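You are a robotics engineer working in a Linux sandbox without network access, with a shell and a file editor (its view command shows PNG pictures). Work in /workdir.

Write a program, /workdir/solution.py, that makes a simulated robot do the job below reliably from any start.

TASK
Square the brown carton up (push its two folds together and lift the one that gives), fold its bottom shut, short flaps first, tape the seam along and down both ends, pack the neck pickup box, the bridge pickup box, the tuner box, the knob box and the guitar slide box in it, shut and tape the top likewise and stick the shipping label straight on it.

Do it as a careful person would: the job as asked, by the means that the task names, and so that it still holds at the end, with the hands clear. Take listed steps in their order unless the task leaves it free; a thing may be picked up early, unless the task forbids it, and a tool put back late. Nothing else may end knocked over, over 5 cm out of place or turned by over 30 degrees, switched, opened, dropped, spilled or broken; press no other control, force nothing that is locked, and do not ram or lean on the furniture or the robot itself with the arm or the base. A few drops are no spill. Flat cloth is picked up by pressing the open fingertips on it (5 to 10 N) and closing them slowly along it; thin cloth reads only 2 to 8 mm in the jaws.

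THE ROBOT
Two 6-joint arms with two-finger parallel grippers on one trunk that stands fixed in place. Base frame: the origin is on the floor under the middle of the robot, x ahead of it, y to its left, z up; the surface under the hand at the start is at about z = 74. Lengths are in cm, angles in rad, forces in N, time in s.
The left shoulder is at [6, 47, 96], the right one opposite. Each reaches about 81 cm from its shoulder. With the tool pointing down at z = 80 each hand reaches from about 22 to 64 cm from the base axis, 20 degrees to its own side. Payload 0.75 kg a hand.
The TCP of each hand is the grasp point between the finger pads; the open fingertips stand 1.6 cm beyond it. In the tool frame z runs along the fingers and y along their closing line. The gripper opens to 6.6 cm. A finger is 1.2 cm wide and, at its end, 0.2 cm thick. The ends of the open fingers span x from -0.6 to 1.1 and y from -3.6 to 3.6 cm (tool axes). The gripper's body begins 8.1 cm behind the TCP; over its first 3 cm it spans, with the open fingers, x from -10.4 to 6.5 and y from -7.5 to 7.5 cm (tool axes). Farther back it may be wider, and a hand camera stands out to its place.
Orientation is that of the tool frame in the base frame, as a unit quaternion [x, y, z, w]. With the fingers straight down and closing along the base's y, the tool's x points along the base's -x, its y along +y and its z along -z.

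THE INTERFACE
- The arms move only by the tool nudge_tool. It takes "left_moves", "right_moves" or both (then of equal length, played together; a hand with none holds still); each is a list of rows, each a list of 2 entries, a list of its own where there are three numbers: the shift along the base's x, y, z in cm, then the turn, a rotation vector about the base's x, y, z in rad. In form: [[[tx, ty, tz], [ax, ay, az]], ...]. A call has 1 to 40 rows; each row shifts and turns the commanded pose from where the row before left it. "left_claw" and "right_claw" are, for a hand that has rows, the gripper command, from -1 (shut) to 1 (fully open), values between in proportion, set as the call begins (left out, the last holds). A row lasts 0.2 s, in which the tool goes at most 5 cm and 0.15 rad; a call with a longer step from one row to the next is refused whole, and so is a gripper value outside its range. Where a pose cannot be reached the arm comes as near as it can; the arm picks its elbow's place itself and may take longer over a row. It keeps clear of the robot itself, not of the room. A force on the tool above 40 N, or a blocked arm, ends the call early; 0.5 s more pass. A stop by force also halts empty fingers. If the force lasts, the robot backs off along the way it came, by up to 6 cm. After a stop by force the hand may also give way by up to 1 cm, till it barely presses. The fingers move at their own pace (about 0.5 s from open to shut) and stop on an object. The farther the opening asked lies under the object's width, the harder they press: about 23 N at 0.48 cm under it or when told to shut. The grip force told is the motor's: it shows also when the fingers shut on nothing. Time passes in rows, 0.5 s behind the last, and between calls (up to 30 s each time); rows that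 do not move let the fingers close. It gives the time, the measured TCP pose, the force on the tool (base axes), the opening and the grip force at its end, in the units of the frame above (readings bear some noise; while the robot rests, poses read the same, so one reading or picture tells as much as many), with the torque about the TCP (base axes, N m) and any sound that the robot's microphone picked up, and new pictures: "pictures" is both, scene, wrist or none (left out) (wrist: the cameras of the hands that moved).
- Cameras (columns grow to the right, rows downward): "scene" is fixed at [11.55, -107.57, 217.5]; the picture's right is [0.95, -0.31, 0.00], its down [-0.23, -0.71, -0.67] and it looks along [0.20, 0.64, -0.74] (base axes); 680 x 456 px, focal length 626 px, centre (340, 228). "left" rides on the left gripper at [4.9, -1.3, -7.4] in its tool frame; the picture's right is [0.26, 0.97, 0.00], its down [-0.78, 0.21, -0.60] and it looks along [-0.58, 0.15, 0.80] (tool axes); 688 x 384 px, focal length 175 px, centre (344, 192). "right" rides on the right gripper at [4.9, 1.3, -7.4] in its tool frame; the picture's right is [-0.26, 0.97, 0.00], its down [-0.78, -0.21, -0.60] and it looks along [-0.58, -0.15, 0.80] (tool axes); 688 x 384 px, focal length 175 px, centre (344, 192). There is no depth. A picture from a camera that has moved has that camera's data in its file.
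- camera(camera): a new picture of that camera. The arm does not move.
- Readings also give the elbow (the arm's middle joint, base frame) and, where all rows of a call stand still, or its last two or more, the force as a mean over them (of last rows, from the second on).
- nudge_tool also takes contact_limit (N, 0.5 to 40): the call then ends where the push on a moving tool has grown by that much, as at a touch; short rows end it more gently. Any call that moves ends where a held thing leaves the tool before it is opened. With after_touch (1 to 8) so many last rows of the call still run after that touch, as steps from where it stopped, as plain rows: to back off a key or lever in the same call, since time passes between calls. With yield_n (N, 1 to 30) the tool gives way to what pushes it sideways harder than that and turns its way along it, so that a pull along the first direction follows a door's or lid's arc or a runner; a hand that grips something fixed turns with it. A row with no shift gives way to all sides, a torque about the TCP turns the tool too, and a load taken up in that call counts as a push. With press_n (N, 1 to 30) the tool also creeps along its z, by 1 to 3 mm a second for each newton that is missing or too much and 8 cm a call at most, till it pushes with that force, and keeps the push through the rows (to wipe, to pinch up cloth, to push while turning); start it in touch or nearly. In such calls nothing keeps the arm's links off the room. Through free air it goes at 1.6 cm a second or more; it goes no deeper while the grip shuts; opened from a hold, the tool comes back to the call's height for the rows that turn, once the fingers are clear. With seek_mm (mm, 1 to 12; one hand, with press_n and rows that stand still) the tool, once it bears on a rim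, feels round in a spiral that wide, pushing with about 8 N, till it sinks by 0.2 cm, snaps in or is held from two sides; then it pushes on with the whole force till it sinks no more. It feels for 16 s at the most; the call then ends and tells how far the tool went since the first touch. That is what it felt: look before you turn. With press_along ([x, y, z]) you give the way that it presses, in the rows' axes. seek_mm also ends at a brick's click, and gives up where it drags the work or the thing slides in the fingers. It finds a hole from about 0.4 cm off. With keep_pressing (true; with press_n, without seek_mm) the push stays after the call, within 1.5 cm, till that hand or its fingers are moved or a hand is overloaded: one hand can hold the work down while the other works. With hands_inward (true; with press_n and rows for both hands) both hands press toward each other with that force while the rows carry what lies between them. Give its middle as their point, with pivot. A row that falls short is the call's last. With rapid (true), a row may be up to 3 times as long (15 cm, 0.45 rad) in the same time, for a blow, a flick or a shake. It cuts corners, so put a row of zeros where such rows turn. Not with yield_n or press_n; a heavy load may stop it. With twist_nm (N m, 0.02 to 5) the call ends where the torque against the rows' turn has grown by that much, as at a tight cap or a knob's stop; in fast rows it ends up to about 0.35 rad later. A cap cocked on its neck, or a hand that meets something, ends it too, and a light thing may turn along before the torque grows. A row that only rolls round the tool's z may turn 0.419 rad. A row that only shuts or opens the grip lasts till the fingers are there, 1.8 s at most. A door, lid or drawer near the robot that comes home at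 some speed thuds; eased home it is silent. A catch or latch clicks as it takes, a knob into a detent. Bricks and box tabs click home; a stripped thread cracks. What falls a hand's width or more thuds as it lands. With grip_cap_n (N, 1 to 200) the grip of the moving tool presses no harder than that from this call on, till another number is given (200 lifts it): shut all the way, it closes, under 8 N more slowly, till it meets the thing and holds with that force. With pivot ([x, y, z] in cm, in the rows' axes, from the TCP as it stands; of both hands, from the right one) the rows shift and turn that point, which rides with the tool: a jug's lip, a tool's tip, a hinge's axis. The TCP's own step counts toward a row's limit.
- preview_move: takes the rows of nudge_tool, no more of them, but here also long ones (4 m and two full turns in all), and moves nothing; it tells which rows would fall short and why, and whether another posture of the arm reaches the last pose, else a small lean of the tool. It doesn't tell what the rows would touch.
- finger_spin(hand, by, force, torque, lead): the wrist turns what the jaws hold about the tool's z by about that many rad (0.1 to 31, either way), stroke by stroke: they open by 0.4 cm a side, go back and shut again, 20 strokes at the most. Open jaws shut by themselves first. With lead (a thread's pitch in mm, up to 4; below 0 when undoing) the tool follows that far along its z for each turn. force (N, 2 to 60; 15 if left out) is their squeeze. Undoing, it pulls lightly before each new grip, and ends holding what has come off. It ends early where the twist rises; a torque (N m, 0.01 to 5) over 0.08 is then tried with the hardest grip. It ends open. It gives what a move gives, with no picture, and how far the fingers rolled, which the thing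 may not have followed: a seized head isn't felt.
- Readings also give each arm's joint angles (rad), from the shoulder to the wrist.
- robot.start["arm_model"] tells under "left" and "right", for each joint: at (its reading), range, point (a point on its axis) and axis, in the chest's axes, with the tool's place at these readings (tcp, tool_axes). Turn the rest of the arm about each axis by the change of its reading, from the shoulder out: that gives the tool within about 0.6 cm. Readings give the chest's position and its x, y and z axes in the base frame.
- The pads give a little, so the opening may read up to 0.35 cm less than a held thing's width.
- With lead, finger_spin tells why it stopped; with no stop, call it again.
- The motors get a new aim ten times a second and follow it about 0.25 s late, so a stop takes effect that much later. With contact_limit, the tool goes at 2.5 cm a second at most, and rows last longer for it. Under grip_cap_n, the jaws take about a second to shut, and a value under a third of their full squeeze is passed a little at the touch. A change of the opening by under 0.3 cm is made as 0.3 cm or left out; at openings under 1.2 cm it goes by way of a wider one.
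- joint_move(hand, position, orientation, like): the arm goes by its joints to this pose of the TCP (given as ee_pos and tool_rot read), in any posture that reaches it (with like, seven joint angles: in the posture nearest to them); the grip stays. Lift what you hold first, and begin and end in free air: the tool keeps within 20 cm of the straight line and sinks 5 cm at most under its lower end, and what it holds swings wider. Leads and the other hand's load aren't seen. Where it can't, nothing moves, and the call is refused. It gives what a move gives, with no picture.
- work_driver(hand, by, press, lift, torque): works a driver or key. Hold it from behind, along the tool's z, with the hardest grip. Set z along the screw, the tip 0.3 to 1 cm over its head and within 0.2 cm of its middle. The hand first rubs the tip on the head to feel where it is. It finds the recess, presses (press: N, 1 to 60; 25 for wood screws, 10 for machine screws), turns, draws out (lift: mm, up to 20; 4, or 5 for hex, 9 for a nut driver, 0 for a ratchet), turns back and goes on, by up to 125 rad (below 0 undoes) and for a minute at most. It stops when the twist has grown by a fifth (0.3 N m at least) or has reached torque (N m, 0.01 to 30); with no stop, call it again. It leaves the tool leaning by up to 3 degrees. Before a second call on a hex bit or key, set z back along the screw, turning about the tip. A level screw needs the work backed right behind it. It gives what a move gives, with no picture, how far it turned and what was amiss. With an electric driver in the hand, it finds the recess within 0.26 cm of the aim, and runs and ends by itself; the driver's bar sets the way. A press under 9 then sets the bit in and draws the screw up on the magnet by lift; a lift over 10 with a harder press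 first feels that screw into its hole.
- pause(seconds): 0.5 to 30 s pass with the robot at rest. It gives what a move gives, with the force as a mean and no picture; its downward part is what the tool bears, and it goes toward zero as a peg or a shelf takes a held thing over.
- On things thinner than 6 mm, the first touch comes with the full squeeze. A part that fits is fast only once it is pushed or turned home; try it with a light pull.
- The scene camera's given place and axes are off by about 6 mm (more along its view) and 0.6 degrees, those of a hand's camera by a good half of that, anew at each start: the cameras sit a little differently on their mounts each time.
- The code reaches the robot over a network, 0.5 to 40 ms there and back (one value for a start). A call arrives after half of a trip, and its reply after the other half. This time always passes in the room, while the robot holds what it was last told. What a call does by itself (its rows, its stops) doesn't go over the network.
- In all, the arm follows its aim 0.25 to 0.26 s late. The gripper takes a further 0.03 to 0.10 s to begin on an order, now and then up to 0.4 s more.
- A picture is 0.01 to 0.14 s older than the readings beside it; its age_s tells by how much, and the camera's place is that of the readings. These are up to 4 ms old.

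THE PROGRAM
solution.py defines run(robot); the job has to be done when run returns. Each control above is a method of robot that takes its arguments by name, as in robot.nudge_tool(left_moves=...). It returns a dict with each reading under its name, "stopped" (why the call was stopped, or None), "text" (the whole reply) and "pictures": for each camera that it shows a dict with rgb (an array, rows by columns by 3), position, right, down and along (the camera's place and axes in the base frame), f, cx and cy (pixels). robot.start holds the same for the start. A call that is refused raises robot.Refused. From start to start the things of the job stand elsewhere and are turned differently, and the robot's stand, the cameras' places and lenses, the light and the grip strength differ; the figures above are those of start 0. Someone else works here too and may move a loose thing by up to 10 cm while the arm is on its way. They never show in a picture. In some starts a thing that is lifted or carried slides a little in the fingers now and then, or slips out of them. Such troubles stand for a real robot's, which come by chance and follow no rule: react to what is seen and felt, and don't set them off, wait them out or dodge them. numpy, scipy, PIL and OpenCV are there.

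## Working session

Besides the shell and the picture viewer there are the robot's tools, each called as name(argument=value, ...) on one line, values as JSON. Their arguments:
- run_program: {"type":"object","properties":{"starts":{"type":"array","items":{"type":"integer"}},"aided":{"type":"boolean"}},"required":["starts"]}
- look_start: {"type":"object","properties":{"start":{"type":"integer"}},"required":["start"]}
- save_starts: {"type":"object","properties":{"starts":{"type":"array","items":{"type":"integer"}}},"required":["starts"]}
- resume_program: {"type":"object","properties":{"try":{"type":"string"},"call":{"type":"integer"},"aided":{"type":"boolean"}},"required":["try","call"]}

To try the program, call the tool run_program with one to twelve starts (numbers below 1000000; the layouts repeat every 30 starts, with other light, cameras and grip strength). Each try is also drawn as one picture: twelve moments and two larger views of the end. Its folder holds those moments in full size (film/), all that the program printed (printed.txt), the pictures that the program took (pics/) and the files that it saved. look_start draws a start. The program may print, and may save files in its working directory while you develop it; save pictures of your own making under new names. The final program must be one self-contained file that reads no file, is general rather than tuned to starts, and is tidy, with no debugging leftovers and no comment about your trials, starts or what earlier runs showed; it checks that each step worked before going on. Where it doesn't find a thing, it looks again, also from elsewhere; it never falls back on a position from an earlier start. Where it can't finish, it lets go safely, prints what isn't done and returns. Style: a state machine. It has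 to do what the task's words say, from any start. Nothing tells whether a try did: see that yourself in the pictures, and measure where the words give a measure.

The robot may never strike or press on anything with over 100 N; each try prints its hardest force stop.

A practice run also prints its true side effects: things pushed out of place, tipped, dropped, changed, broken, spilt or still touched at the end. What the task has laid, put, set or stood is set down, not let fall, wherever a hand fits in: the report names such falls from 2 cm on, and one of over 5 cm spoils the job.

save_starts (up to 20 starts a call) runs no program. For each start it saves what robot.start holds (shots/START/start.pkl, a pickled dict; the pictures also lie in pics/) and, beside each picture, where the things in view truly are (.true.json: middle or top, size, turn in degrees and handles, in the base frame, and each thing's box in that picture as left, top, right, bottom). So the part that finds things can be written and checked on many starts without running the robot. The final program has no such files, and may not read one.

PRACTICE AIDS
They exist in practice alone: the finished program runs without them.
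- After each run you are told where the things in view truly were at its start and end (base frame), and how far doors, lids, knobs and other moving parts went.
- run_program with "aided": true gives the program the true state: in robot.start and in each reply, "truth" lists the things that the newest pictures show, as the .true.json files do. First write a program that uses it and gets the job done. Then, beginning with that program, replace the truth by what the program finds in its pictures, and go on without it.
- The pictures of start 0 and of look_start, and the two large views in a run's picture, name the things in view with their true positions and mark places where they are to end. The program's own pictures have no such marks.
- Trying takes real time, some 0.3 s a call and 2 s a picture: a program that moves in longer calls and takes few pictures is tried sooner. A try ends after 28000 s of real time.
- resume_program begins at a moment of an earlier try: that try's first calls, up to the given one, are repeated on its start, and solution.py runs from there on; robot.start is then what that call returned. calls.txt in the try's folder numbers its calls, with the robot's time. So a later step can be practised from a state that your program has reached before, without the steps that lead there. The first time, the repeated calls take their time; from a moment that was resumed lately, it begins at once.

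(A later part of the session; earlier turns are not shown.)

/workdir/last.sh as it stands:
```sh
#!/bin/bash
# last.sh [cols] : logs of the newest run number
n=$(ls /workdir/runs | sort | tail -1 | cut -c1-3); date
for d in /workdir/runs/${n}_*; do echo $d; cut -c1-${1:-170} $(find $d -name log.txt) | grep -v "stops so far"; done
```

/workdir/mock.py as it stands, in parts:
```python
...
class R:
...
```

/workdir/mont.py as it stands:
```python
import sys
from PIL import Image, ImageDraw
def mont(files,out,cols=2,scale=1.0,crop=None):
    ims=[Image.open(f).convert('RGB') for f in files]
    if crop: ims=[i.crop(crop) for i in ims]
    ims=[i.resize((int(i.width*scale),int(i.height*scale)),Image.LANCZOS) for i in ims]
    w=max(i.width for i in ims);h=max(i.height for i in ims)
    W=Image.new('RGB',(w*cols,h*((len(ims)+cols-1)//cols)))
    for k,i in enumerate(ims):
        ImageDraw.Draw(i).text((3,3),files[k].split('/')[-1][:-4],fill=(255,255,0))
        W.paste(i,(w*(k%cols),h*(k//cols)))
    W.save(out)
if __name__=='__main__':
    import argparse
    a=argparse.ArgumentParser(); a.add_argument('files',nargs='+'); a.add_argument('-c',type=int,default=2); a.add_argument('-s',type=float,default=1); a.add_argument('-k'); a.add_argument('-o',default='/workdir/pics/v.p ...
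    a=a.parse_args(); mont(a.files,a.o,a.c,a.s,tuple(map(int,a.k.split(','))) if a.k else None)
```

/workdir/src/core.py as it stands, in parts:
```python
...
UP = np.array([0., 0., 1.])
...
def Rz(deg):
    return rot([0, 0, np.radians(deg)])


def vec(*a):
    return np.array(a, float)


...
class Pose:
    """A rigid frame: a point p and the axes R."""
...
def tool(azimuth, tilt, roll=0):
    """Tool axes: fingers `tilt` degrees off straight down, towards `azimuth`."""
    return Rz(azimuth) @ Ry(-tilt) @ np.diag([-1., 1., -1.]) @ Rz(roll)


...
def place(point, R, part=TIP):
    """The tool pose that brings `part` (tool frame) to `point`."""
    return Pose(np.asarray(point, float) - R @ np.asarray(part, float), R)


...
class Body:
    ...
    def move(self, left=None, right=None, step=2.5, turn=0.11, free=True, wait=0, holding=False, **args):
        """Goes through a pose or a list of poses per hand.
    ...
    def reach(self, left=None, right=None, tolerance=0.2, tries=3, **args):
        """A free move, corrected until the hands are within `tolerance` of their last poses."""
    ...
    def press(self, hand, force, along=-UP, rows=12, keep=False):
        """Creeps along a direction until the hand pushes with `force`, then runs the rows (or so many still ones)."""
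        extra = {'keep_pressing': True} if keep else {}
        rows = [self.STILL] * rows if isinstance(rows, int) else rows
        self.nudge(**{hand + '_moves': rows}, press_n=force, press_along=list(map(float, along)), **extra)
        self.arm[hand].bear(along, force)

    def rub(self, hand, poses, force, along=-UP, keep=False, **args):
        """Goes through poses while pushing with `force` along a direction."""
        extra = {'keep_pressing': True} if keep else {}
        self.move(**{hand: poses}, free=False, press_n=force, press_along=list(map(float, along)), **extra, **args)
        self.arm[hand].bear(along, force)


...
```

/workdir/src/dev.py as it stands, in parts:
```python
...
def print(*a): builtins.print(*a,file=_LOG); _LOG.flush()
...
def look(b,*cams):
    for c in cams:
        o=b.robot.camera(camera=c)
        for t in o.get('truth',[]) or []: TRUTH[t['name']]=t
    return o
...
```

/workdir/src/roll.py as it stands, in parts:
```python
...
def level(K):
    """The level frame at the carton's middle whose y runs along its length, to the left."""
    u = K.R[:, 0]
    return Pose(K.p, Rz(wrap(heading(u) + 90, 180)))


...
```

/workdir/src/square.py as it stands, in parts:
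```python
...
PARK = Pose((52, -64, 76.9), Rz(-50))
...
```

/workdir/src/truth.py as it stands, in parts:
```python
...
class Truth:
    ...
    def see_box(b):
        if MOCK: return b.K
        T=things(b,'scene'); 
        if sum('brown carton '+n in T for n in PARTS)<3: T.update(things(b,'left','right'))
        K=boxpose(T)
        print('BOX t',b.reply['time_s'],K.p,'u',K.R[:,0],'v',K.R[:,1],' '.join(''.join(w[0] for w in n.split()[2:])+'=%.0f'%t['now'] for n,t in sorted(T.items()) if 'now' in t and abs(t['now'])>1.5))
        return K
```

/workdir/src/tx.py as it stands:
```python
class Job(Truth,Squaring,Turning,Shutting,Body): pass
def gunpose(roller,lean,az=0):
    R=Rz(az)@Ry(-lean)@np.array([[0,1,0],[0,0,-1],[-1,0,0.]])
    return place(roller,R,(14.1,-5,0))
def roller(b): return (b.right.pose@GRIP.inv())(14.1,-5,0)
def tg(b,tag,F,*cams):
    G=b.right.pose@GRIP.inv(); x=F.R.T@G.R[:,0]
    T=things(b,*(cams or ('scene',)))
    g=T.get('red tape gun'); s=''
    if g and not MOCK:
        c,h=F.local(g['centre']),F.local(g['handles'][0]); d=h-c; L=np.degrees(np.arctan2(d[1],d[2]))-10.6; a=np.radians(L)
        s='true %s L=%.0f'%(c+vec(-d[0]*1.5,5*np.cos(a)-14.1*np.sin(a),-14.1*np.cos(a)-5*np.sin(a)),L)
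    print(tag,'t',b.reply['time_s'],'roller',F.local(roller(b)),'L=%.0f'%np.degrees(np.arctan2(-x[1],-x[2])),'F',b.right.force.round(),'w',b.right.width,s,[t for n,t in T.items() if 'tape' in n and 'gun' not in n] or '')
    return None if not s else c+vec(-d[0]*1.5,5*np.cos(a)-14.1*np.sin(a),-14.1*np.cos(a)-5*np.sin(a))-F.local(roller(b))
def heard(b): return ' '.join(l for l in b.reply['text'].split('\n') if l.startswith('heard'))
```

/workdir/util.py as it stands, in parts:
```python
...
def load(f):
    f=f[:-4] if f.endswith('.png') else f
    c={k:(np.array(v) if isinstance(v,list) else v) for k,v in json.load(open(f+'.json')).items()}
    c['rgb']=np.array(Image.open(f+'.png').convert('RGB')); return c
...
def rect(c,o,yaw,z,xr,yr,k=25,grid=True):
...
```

View /workdir/pics/v.png

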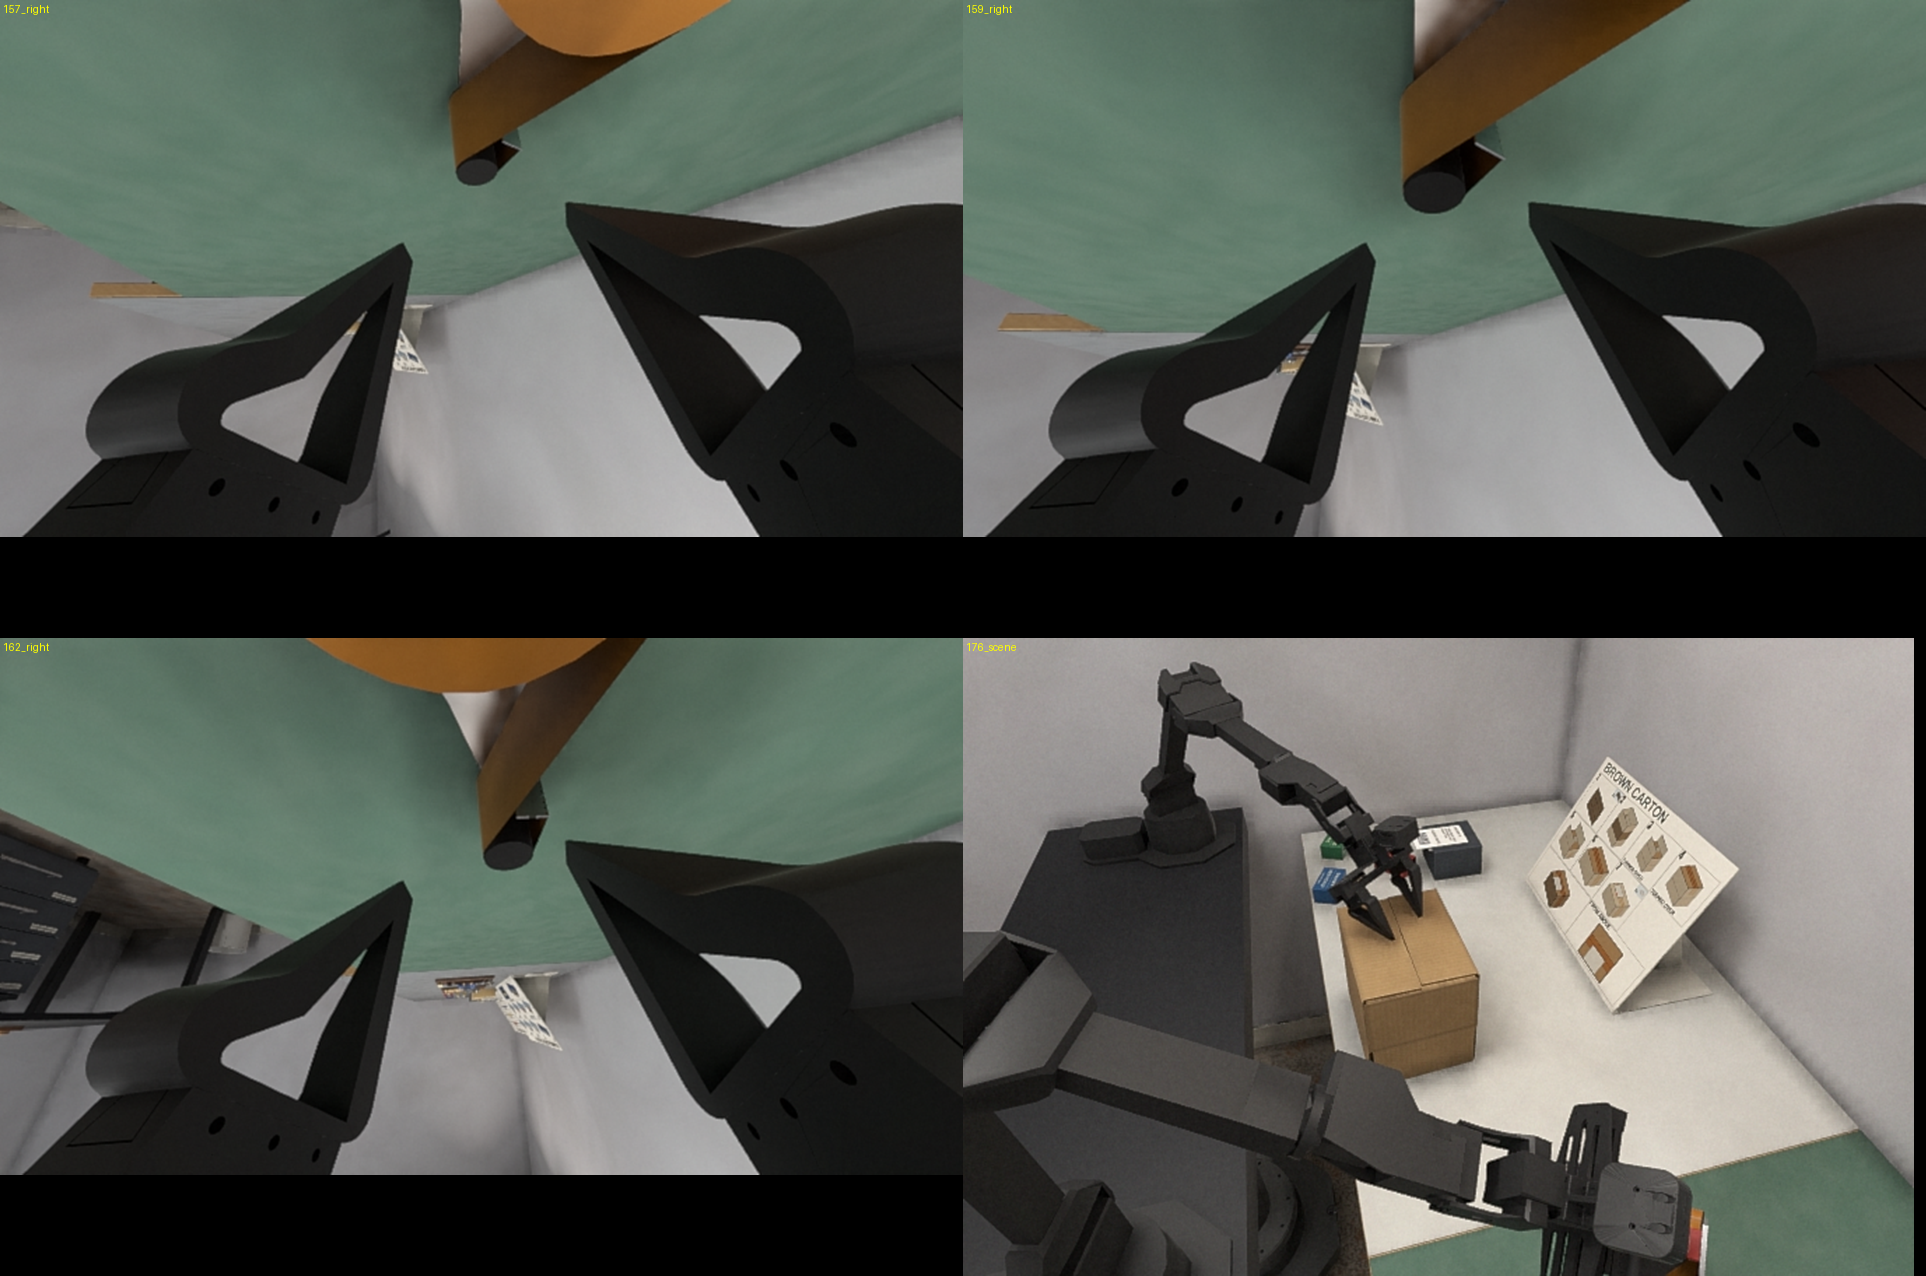

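```bash
cd /workdir; cat > /tmp/n1.py <<'E'
import sys; sys.path.insert(0,'/workdir')
from util import *
ims=[]
for f in ('157','159','162'):
    c=load(f'/workdir/runs/067_start7/pics/{f}_right')
    ims.append(rect(c,(52,-64),-50,79.3,(8,18),(-10,0),60))
Image.fromarray(np.hstack(ims)).save('/workdir/pics/v.png')
E
python3 /tmp/n1.py
```

```text
(no output)
```

View /workdir/pics/v.png

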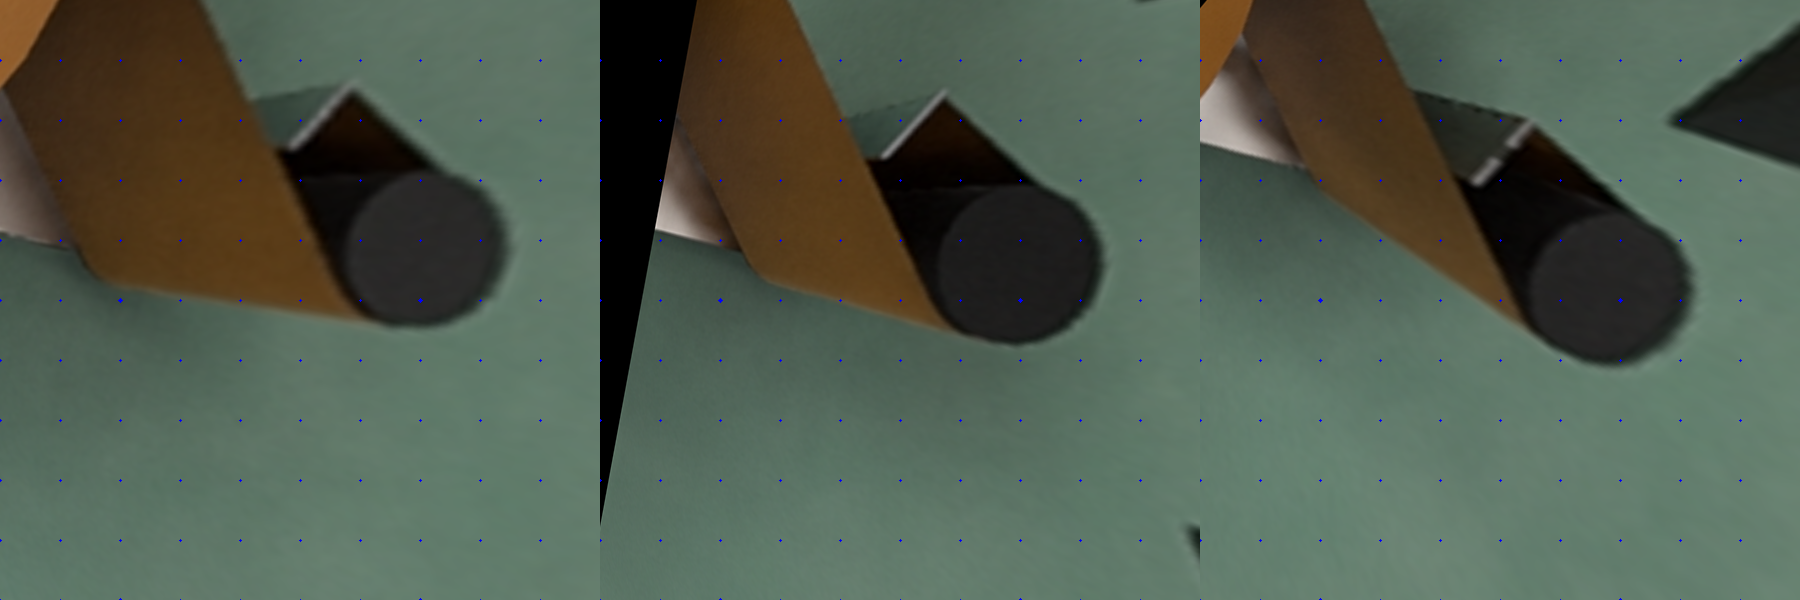

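```bash
cd /workdir; cat > src/t2.py <<'E'
GRIP=place((-4.6,-1.76,-.9),tool(0,40,180),(0,0,0))
def run(robot):
    b=Job(robot); b.K=Pose((42.4,-7.9,87.1),Rz(-87)); b.see_gun=lambda:PARK
    try:
        F=level(b.see_box()); off=vec(1.8,-.7,0)
        def cal(tag,*c):
            o=tg(b,tag,F,*c); print('   ',b.right.q)
            if o is not None: off[:]=o-(.3,0,0)
        at=lambda y,z,lean:F@gunpose(vec(0,y,z)-off,lean,-90)@GRIP
        b.reach(right=[at(-16,1,-45),at(-15,1,-65)]); cal('near')
        b.reach(right=at(-13.5,1,-65)); cal('near')
        b.press('right',6,F.R[:,1],rows=8); cal('touch')
        b.press('right',10,F.R[:,1],rows=8); cal('touch')
        b.rub('right',at(-12.6,3.5,-65),8,F.R[:,1],step=.3); cal('up')
        b.move(right=at(-14,9,-65),step=.5); cal('off'); b.see_box()
        b.move(right=at(-10,10,-20),step=.5); cal('off'); b.see_box()
        b.move(right=at(-8,10,5),step=.5); cal('off'); b.see_box()
    except (Failed,AssertionError) as e: print('FAILED',repr(e)); b.see_box()
E
./mk.sh src/square.py src/truth.py src/roll.py src/shut.py src/tx.py src/t2.py; RQ="[-0.01,-0.34,2.12,0.67,0.63,-0.2]" python3 mock.py 7
```

```text
mock ok 14 calls 28 s
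```

resume_program(try="065_start7", call=133, aided=true)

```text
start 7: the program ran to its end; ended at 223 s after 21 calls; force stops 0; side effects: ship carton back bottom is still touched; ship carton front bottom is still touched; ship gun is still touched; picture: runs/068_start7/film.png
truly, at the start (base frame, cm): neck pickup box middle [34.3, 33.8, 75.8], turned -113.0 degrees; brown carton inside top [44.3, 14.0, 82.3], turned -90.0 degrees; bridge pickup box middle [49.5, 39.4, 75.8], turned 130.0 degrees; tuner box middle [37.9, 51.3, 75.7], turned 65.0 degrees; knob box middle [52.6, 52.6, 75.3], turned -135.0 degrees; guitar slide box middle [56.0, -43.1, 75.5], turned 74.0 degrees; shipping label middle [59.3, 38.0, 81.5], turned -90.0 degrees; brown carton back bottom flap middle [39.7, -2.0, 75.1], turned to 0.0 degrees (shut 90.0, open 0.0); brown carton right bottom flap middle [40.1, -5.0, 74.5], turned to -0.0 degrees (shut 90.0, open 0.0); brown carton front bottom flap middle [39.7, 14.0, 74.2], turned to 0.0 degrees (shut 90.0, open 0.0); brown carton left bottom flap middle [40.1, 17.0, 74.8], turned to 0.0 degrees (shut 90.0, open 0.0); brown carton back wall middle [48.8, -2.0, 75.1], turned to 178.0 degrees (shut 90.0, open 0.0); brown carton right wall middle [48.8, -5.0, 74.5], turned to 2.0 degrees (shut 90.0, open 0.0); brown carton left wall middle [48.8, 17.0, 74.8], turned to 2.0 degrees (shut 90.0, open 0.0); brown carton back top flap middle [57.9, -2.0, 75.1], turned to 0.0 degrees (shut 90.0, open 0.0); brown carton right top flap middle [57.5, -5.0, 74.5], turned to -0.0 degrees (shut 90.0, open 0.0)
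truly, at the end (base frame, cm): brown carton middle [34.3, -8.6, 87.1], turned -88.0 degrees; neck pickup box middle [34.3, 33.8, 75.8], turned -113.0 degrees; brown carton inside top [42.5, -8.3, 91.6], turned -88.0 degrees; tuner box middle [37.9, 51.3, 75.7], turned 65.0 degrees; guitar slide box middle [56.0, -43.1, 75.5], turned 74.0 degrees; shipping label middle [59.3, 38.0, 81.5], turned -90.0 degrees; brown carton back bottom flap middle [46.6, -7.5, 92.2], turned to 90.1 degrees (shut 90.0, open 0.0); brown carton left bottom flap middle [42.4, -0.9, 91.8], turned to 89.8 degrees (shut 90.0, open 0.0); brown carton front bottom flap middle [38.4, -8.4, 92.2], turned to 90.1 degrees (shut 90.0, open 0.0); red tape gun middle [42.1, -17.3, 112.8], turned -64.0 degrees; brown carton right bottom flap middle [42.5, -15.1, 91.8], turned to 89.8 degrees (shut 90.0, open 0.0); brown carton back wall middle [50.6, -7.4, 87.1], turned to 87.7 degrees (shut 90.0, open 0.0); brown carton left wall middle [42.1, 3.2, 87.1], turned to 92.3 degrees (shut 90.0, open 0.0); brown carton right wall middle [42.8, -19.2, 87.1], turned to 92.3 degrees (shut 90.0, open 0.0); brown carton back top flap middle [50.5, -7.4, 78.0], turned to 1.2 degrees (shut 90.0, open 0.0); brown carton front top flap middle [34.3, -8.6, 78.0], turned to -0.4 degrees (shut 90.0, open 0.0)
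truly, parts that move: brown carton back bottom flap turns from 90 (shut) to 0 (open) degrees: 0 at the start, 0 to 90.1 on the way, 90.1 at the end; brown carton right bottom flap turns from 90 (shut) to 0 (open) degrees: -0 at the start, -0 to 89.8 on the way, 89.8 at the end; brown carton front bottom flap turns from 90 (shut) to 0 (open) degrees: 0 at the start, 0 to 90.1 on the way, 90.1 at the end; brown carton left bottom flap turns from 90 (shut) to 0 (open) degrees: 0 at the start, 0 to 89.8 on the way, 89.8 at the end; brown carton back wall turns from 90 (shut) to 0 (open) degrees: 178 at the start, 87.7 to 178 on the way, 87.7 at the end; brown carton right wall turns from 90 (shut) to 0 (open) degrees: 2 at the start, 2 to 92.3 on the way, 92.3 at the end; brown carton left wall turns from 90 (shut) to 0 (open) degrees: 2 at the start, 2 to 92.3 on the way, 92.3 at the end; brown carton back top flap turns from 90 (shut) to 0 (open) degrees: 0 at the start, 0 to 1.2 on the way, 1.2 at the end
```

```bash
cd /workdir; ./last.sh 200; cd runs/068_start7/pics; python3 ../../../mont.py $(ls *scene.png | tail -9) -c 3 -s 2 -k 220,100,500,380
```

```text
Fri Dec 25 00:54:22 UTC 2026
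/workdir/runs/068_start7
BOX t 196.6 [42.46 -7.93 87.13] u [ 0.05 -1.    0.  ] v [-0. -0. -1.] bbf=90 bw=88 fbf=90 lbf=90 lw=92 rw=92
near t 199.5 roller [ -1.8  -14.24   1.08] L=-65 F [-5.  2.  0.] w 2.17 true [  0.18 -14.69   1.51] L=-64 
    [-0.26  0.11  2.56  2.02  1.06 -1.48]
near t 200.2 roller [ -1.77 -12.96   0.36] L=-65 F [ 1. -2. -1.] w 2.17 true [  0.44 -13.42   0.79] L=-64 
    [-0.2   0.13  2.56  2.07  1.04 -1.5 ]
  TXT ['heard: rip']
touch t 202.3 roller [ -1.07 -12.19  -0.12] L=-64 F [ 2. -6. -5.] w 2.17 true [  1.07 -12.76   0.16] L=-63 
    [-0.15  0.13  2.57  2.16  1.   -1.54]
touch t 204.4 roller [ -0.29 -12.1   -0.34] L=-64 F [  4. -11.  -6.] w 2.17 true [  1.52 -12.68   0.05] L=-63 
    [-0.12  0.13  2.57  2.22  0.99 -1.56]
up t 207.2 roller [ -1.25 -11.66   1.98] L=-63 F [  2.  -7. -13.] w 2.25 true [  1.04 -12.66   1.01] L=-57 
    [-0.12  0.03  2.55  2.1   0.94 -1.46]
  TXT ['heard: rip']
off t 210.7 roller [ -2.61 -11.25  11.32] L=-68 F [  2.   1. -11.] w 2.26 true [ -0.82 -12.18   9.94] L=-61 
    [-0.16 -0.21  2.46  1.79  0.89 -0.95]
BOX t 210.7 [42.45 -7.98 87.12] u [ 0.05 -1.    0.  ] v [-0. -0. -1.] bbf=90 bw=88 fbf=90 lbf=90 lw=92 rbf=90 rw=92
off t 218.1 roller [-1.65 -8.75 11.29] L=-20 F [-5. -4. -8.] w 2.26 true [  0.29 -11.49  10.65] L=-12 
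    [ 0.61 -0.3   1.85 -0.31  0.72  0.85]
BOX t 218.1 [42.43 -7.96 87.13] u [ 0.05 -1.    0.  ] v [-0. -0. -1.] bbf=90 bw=88 fbf=90 lbf=90 lw=92 rbf=90 rw=92
off t 223.4 roller [-1.9  -5.04 10.35] L=5 F [-5. -8. -9.] w 2.17 true [ 0.32 -6.72 10.94] L=9 
    [ 1.01  0.1   1.33 -0.75  1.26  0.98]
BOX t 223.4 [42.45 -7.98 87.12] u [ 0.05 -1.   -0.  ] v [-0.  0. -1.] bbf=90 bw=88 fbf=90 lbf=90 lw=92 rbf=90 rw=92
```

View /workdir/pics/v.png

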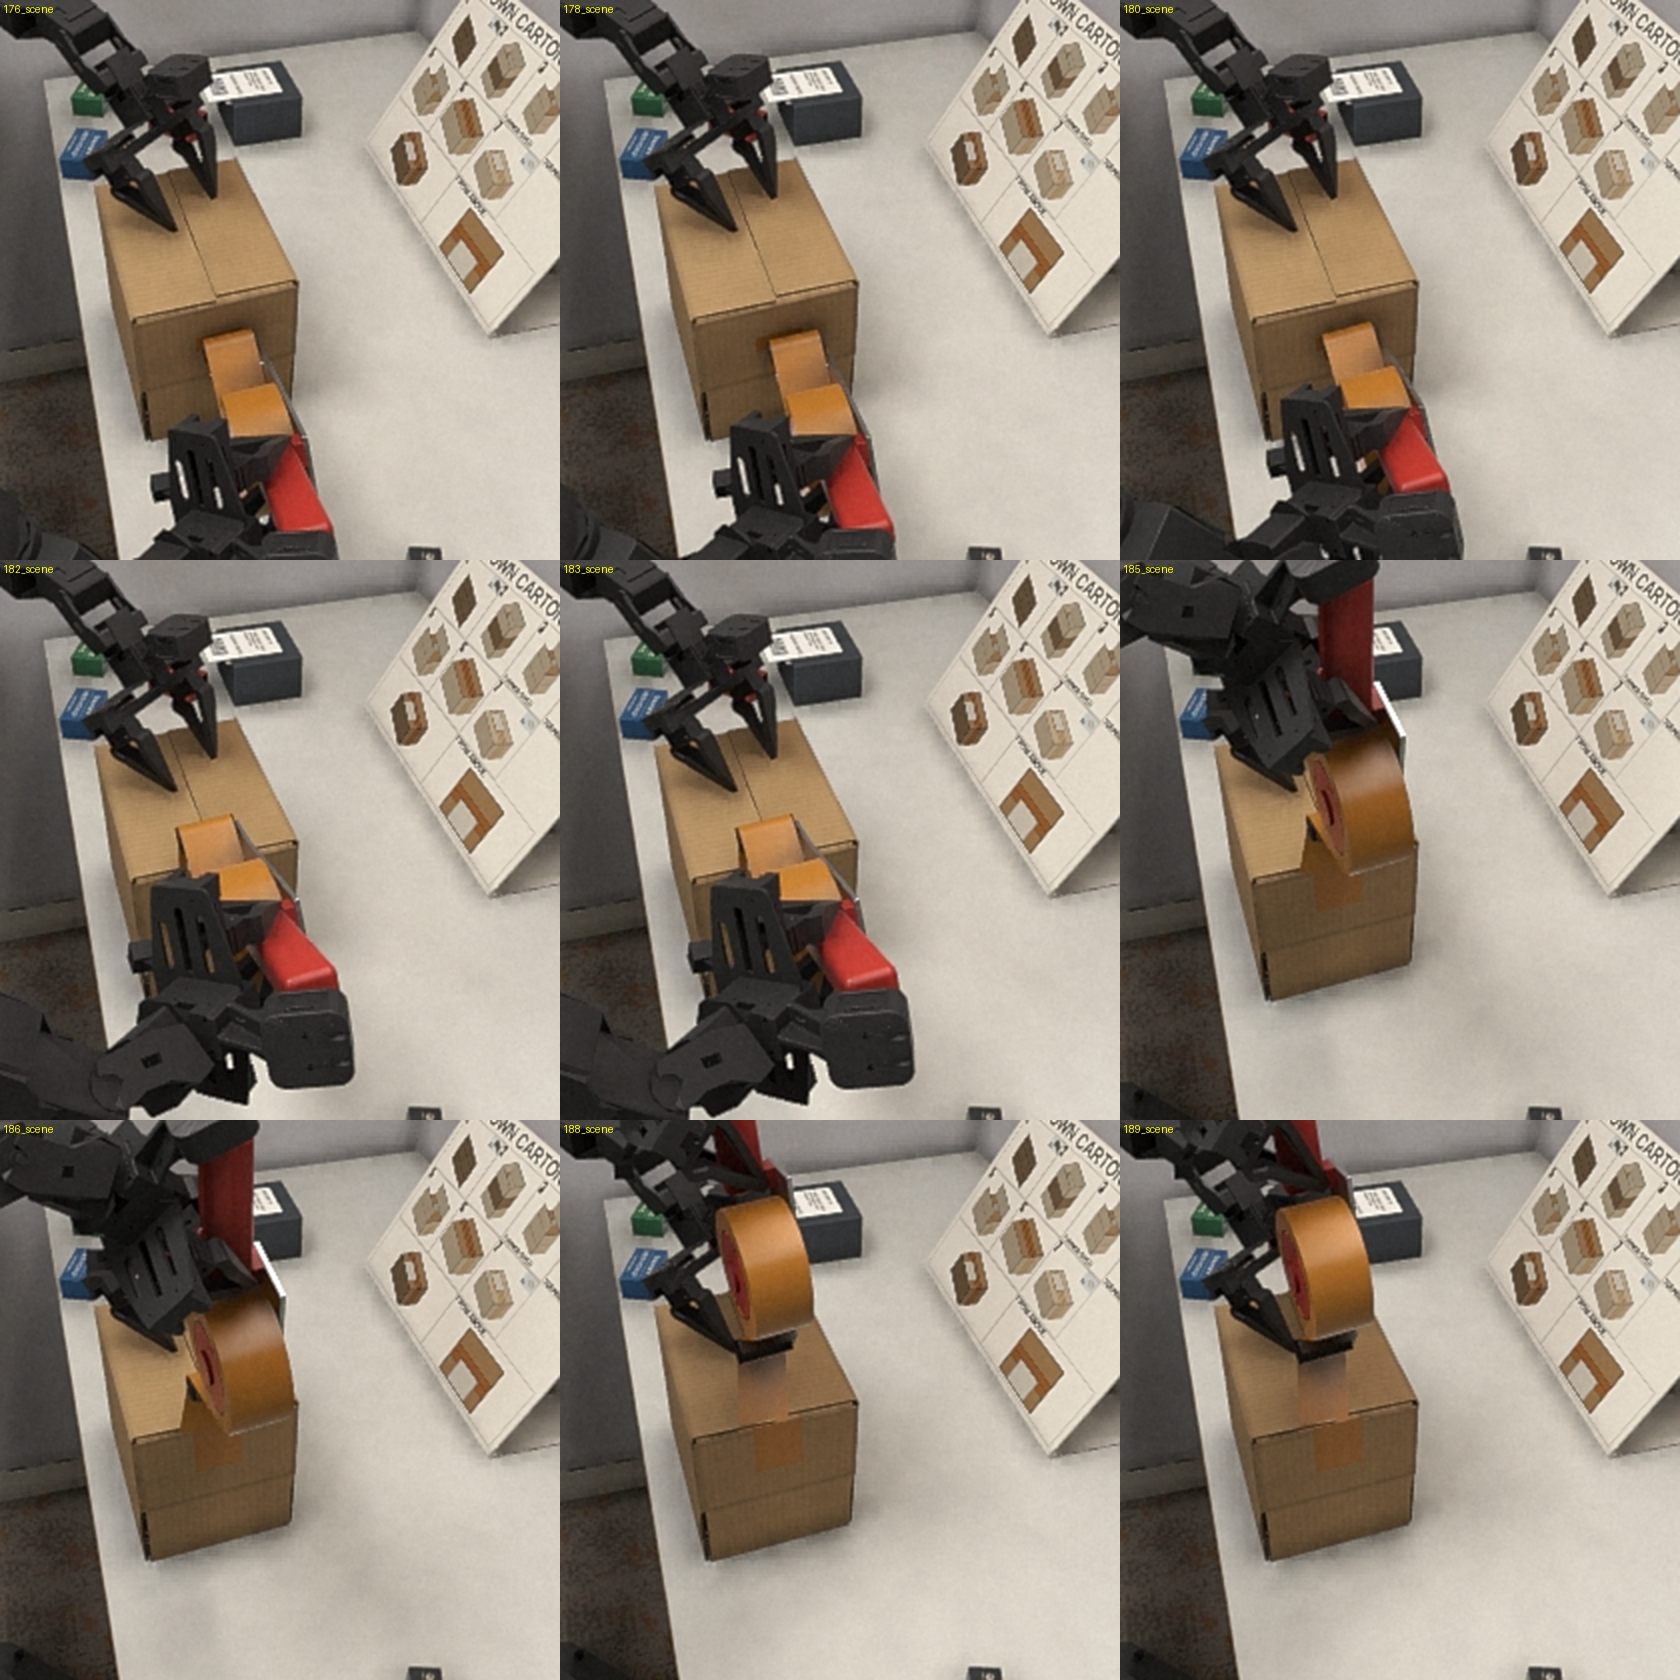

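```bash
cd /workdir; tail -1 runs/068_start7/calls.txt; cat > src/t2.py <<'E'
GRIP=place((-4.6,-1.76,-.9),tool(0,40,180),(0,0,0))
def run(robot):
    b=Job(robot); b.K=Pose((42.4,-7.9,87.1),Rz(-87)); b.see_gun=lambda:PARK
    try:
        F=level(b.see_box()); off=vec(1.9,-1.5,0.4)
        def cal(tag,*c):
            o=tg(b,tag,F,*c); print('   ',b.right.q)
            if o is not None: off[:]=o-(.3,0,0)
        at=lambda y,z,lean:F@gunpose(vec(0,y,z)-off,lean,-90)@GRIP
        b.move(right=[at(-7.5,8,-10),at(-7.5,7,-15)],step=.6); cal('low')
        b.press('right',5,rows=8); cal('touch')
        b.rub('right',at(-3.5,6.4,-15),5,step=.3); cal('along'); b.see_box()
        L=b.left.goal
        hold=F@place((-6,6,5.3),tool(-20,52))
        b.move(left=[L+UP*2,L+vec(-2,4,3),hold+UP*2],left_claw=-1); b.see_box(); look(b,'left')
        b.press('left',12,keep=True); b.see_box(); look(b,'left')
        b.rub('right',at(2,6.4,-15),5,step=.3); cal('along','left','scene')
        b.move(right=[at(3,7.4,-15),at(10,7.4,-15)],step=.4); cal('loose','left','scene'); b.see_box()
        b.move(right=[at(14,7,-15),at(19,6,-15)],step=.4); cal('beyond','left','scene'); b.see_box()
        for L in (-30,-40,-50):
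            b.move(right=at(19.3,5.5,L),free=False); cal('tip %d'%L,'left','scene')
        b.move(right=at(21,4,-50),step=.4); cal('pull','left','scene'); b.see_box()
        b.move(right=[at(21,12,-40),at(0,16,-20)],step=.8); cal('away','left','scene'); b.see_box()
    except (Failed,AssertionError) as e: print('FAILED',repr(e)); b.see_box()
E
./mk.sh src/square.py src/truth.py src/roll.py src/shut.py src/tx.py src/t2.py; LQ="[-0.92,0.6,1.2,0,1.0,0]" RQ="[1.01,0.1,1.33,-0.75,1.26,0.98]" python3 mock.py 7
```

```text
154 223.5 s camera
mock ok 13 calls 41 s
```

```bash
cd /workdir && ls && ls src && cat src/t2.py && cat src/tx.py
```

```text
__pycache__
c.py
cat2.py
geo.py
last.sh
log.txt
mk.sh
mock.py
mont.py
pics
runs
shots
solution.py
src
start0
tab.py
top.py
util.py
core.py
dev.py
e1.py
e10.py
e11.py
e12.py
e13.py
e14.py
e15.py
e16.py
e2.py
e3.py
e4.py
e5.py
e6.py
e7.py
e8.py
e9.py
gunx.py
r1.py
r2.py
roll.py
shut.py
square.py
t1.py
t2.py
truth.py
tx.py
xbase.py
xkin.py
GRIP=place((-4.6,-1.76,-.9),tool(0,40,180),(0,0,0))
def run(robot):
    b=Job(robot); b.K=Pose((42.4,-7.9,87.1),Rz(-87)); b.see_gun=lambda:PARK
    try:
        F=level(b.see_box()); off=vec(1.9,-1.5,0.4)
        def cal(tag,*c):
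            o=tg(b,tag,F,*c); print('   ',b.right.q)
            if o is not None: off[:]=o-(.3,0,0)
        at=lambda y,z,lean:F@gunpose(vec(0,y,z)-off,lean,-90)@GRIP
        b.move(right=[at(-7.5,8,-10),at(-7.5,7,-15)],step=.6); cal('low')
        b.press('right',5,rows=8); cal('touch')
        b.rub('right',at(-3.5,6.4,-15),5,step=.3); cal('along'); b.see_box()
        L=b.left.goal
        hold=F@place((-6,6,5.3),tool(-20,52))
        b.move(left=[L+UP*2,L+vec(-2,4,3),hold+UP*2],left_claw=-1); b.see_box(); look(b,'left')
        b.press('left',12,keep=True); b.see_box(); look(b,'left')
        b.rub('right',at(2,6.4,-15),5,step=.3); cal('along','left','scene')
        b.move(right=[at(3,7.4,-15),at(10,7.4,-15)],step=.4); cal('loose','left','scene'); b.see_box()
        b.move(right=[at(14,7,-15),at(19,6,-15)],step=.4); cal('beyond','left','scene'); b.see_box()
        for L in (-30,-40,-50):
            b.move(right=at(19.3,5.5,L),free=False); cal('tip %d'%L,'left','scene')
        b.move(right=at(21,4,-50),step=.4); cal('pull','left','scene'); b.see_box()
        b.move(right=[at(21,12,-40),at(0,16,-20)],step=.8); cal('away','left','scene'); b.see_box()
    except (Failed,AssertionError) as e: print('FAILED',repr(e)); b.see_box()
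class Job(Truth,Squaring,Turning,Shutting,Body): pass
def gunpose(roller,lean,az=0):
    R=Rz(az)@Ry(-lean)@np.array([[0,1,0],[0,0,-1],[-1,0,0.]])
    return place(roller,R,(14.1,-5,0))
def roller(b): return (b.right.pose@GRIP.inv())(14.1,-5,0)
def tg(b,tag,F,*cams):
    G=b.right.pose@GRIP.inv(); x=F.R.T@G.R[:,0]
    T=things(b,*(cams or ('scene',)))
    g=T.get('red tape gun'); s=''
    if g and not MOCK:
        c,h=F.local(g['centre']),F.local(g['handles'][0]); d=h-c; L=np.degrees(np.arctan2(d[1],d[2]))-10.6; a=np.radians(L)
        s='true %s L=%.0f'%(c+vec(-d[0]*1.5,5*np.cos(a)-14.1*np.sin(a),-14.1*np.cos(a)-5*np.sin(a)),L)
    print(tag,'t',b.reply['time_s'],'roller',F.local(roller(b)),'L=%.0f'%np.degrees(np.arctan2(-x[1],-x[2])),'F',b.right.force.round(),'w',b.right.width,s,[t for n,t in T.items() if 'tape' in n and 'gun' not in n] or '')
    return None if not s else c+vec(-d[0]*1.5,5*np.cos(a)-14.1*np.sin(a),-14.1*np.cos(a)-5*np.sin(a))-F.local(roller(b))
def heard(b): return ' '.join(l for l in b.reply['text'].split('\n') if l.startswith('heard'))
```

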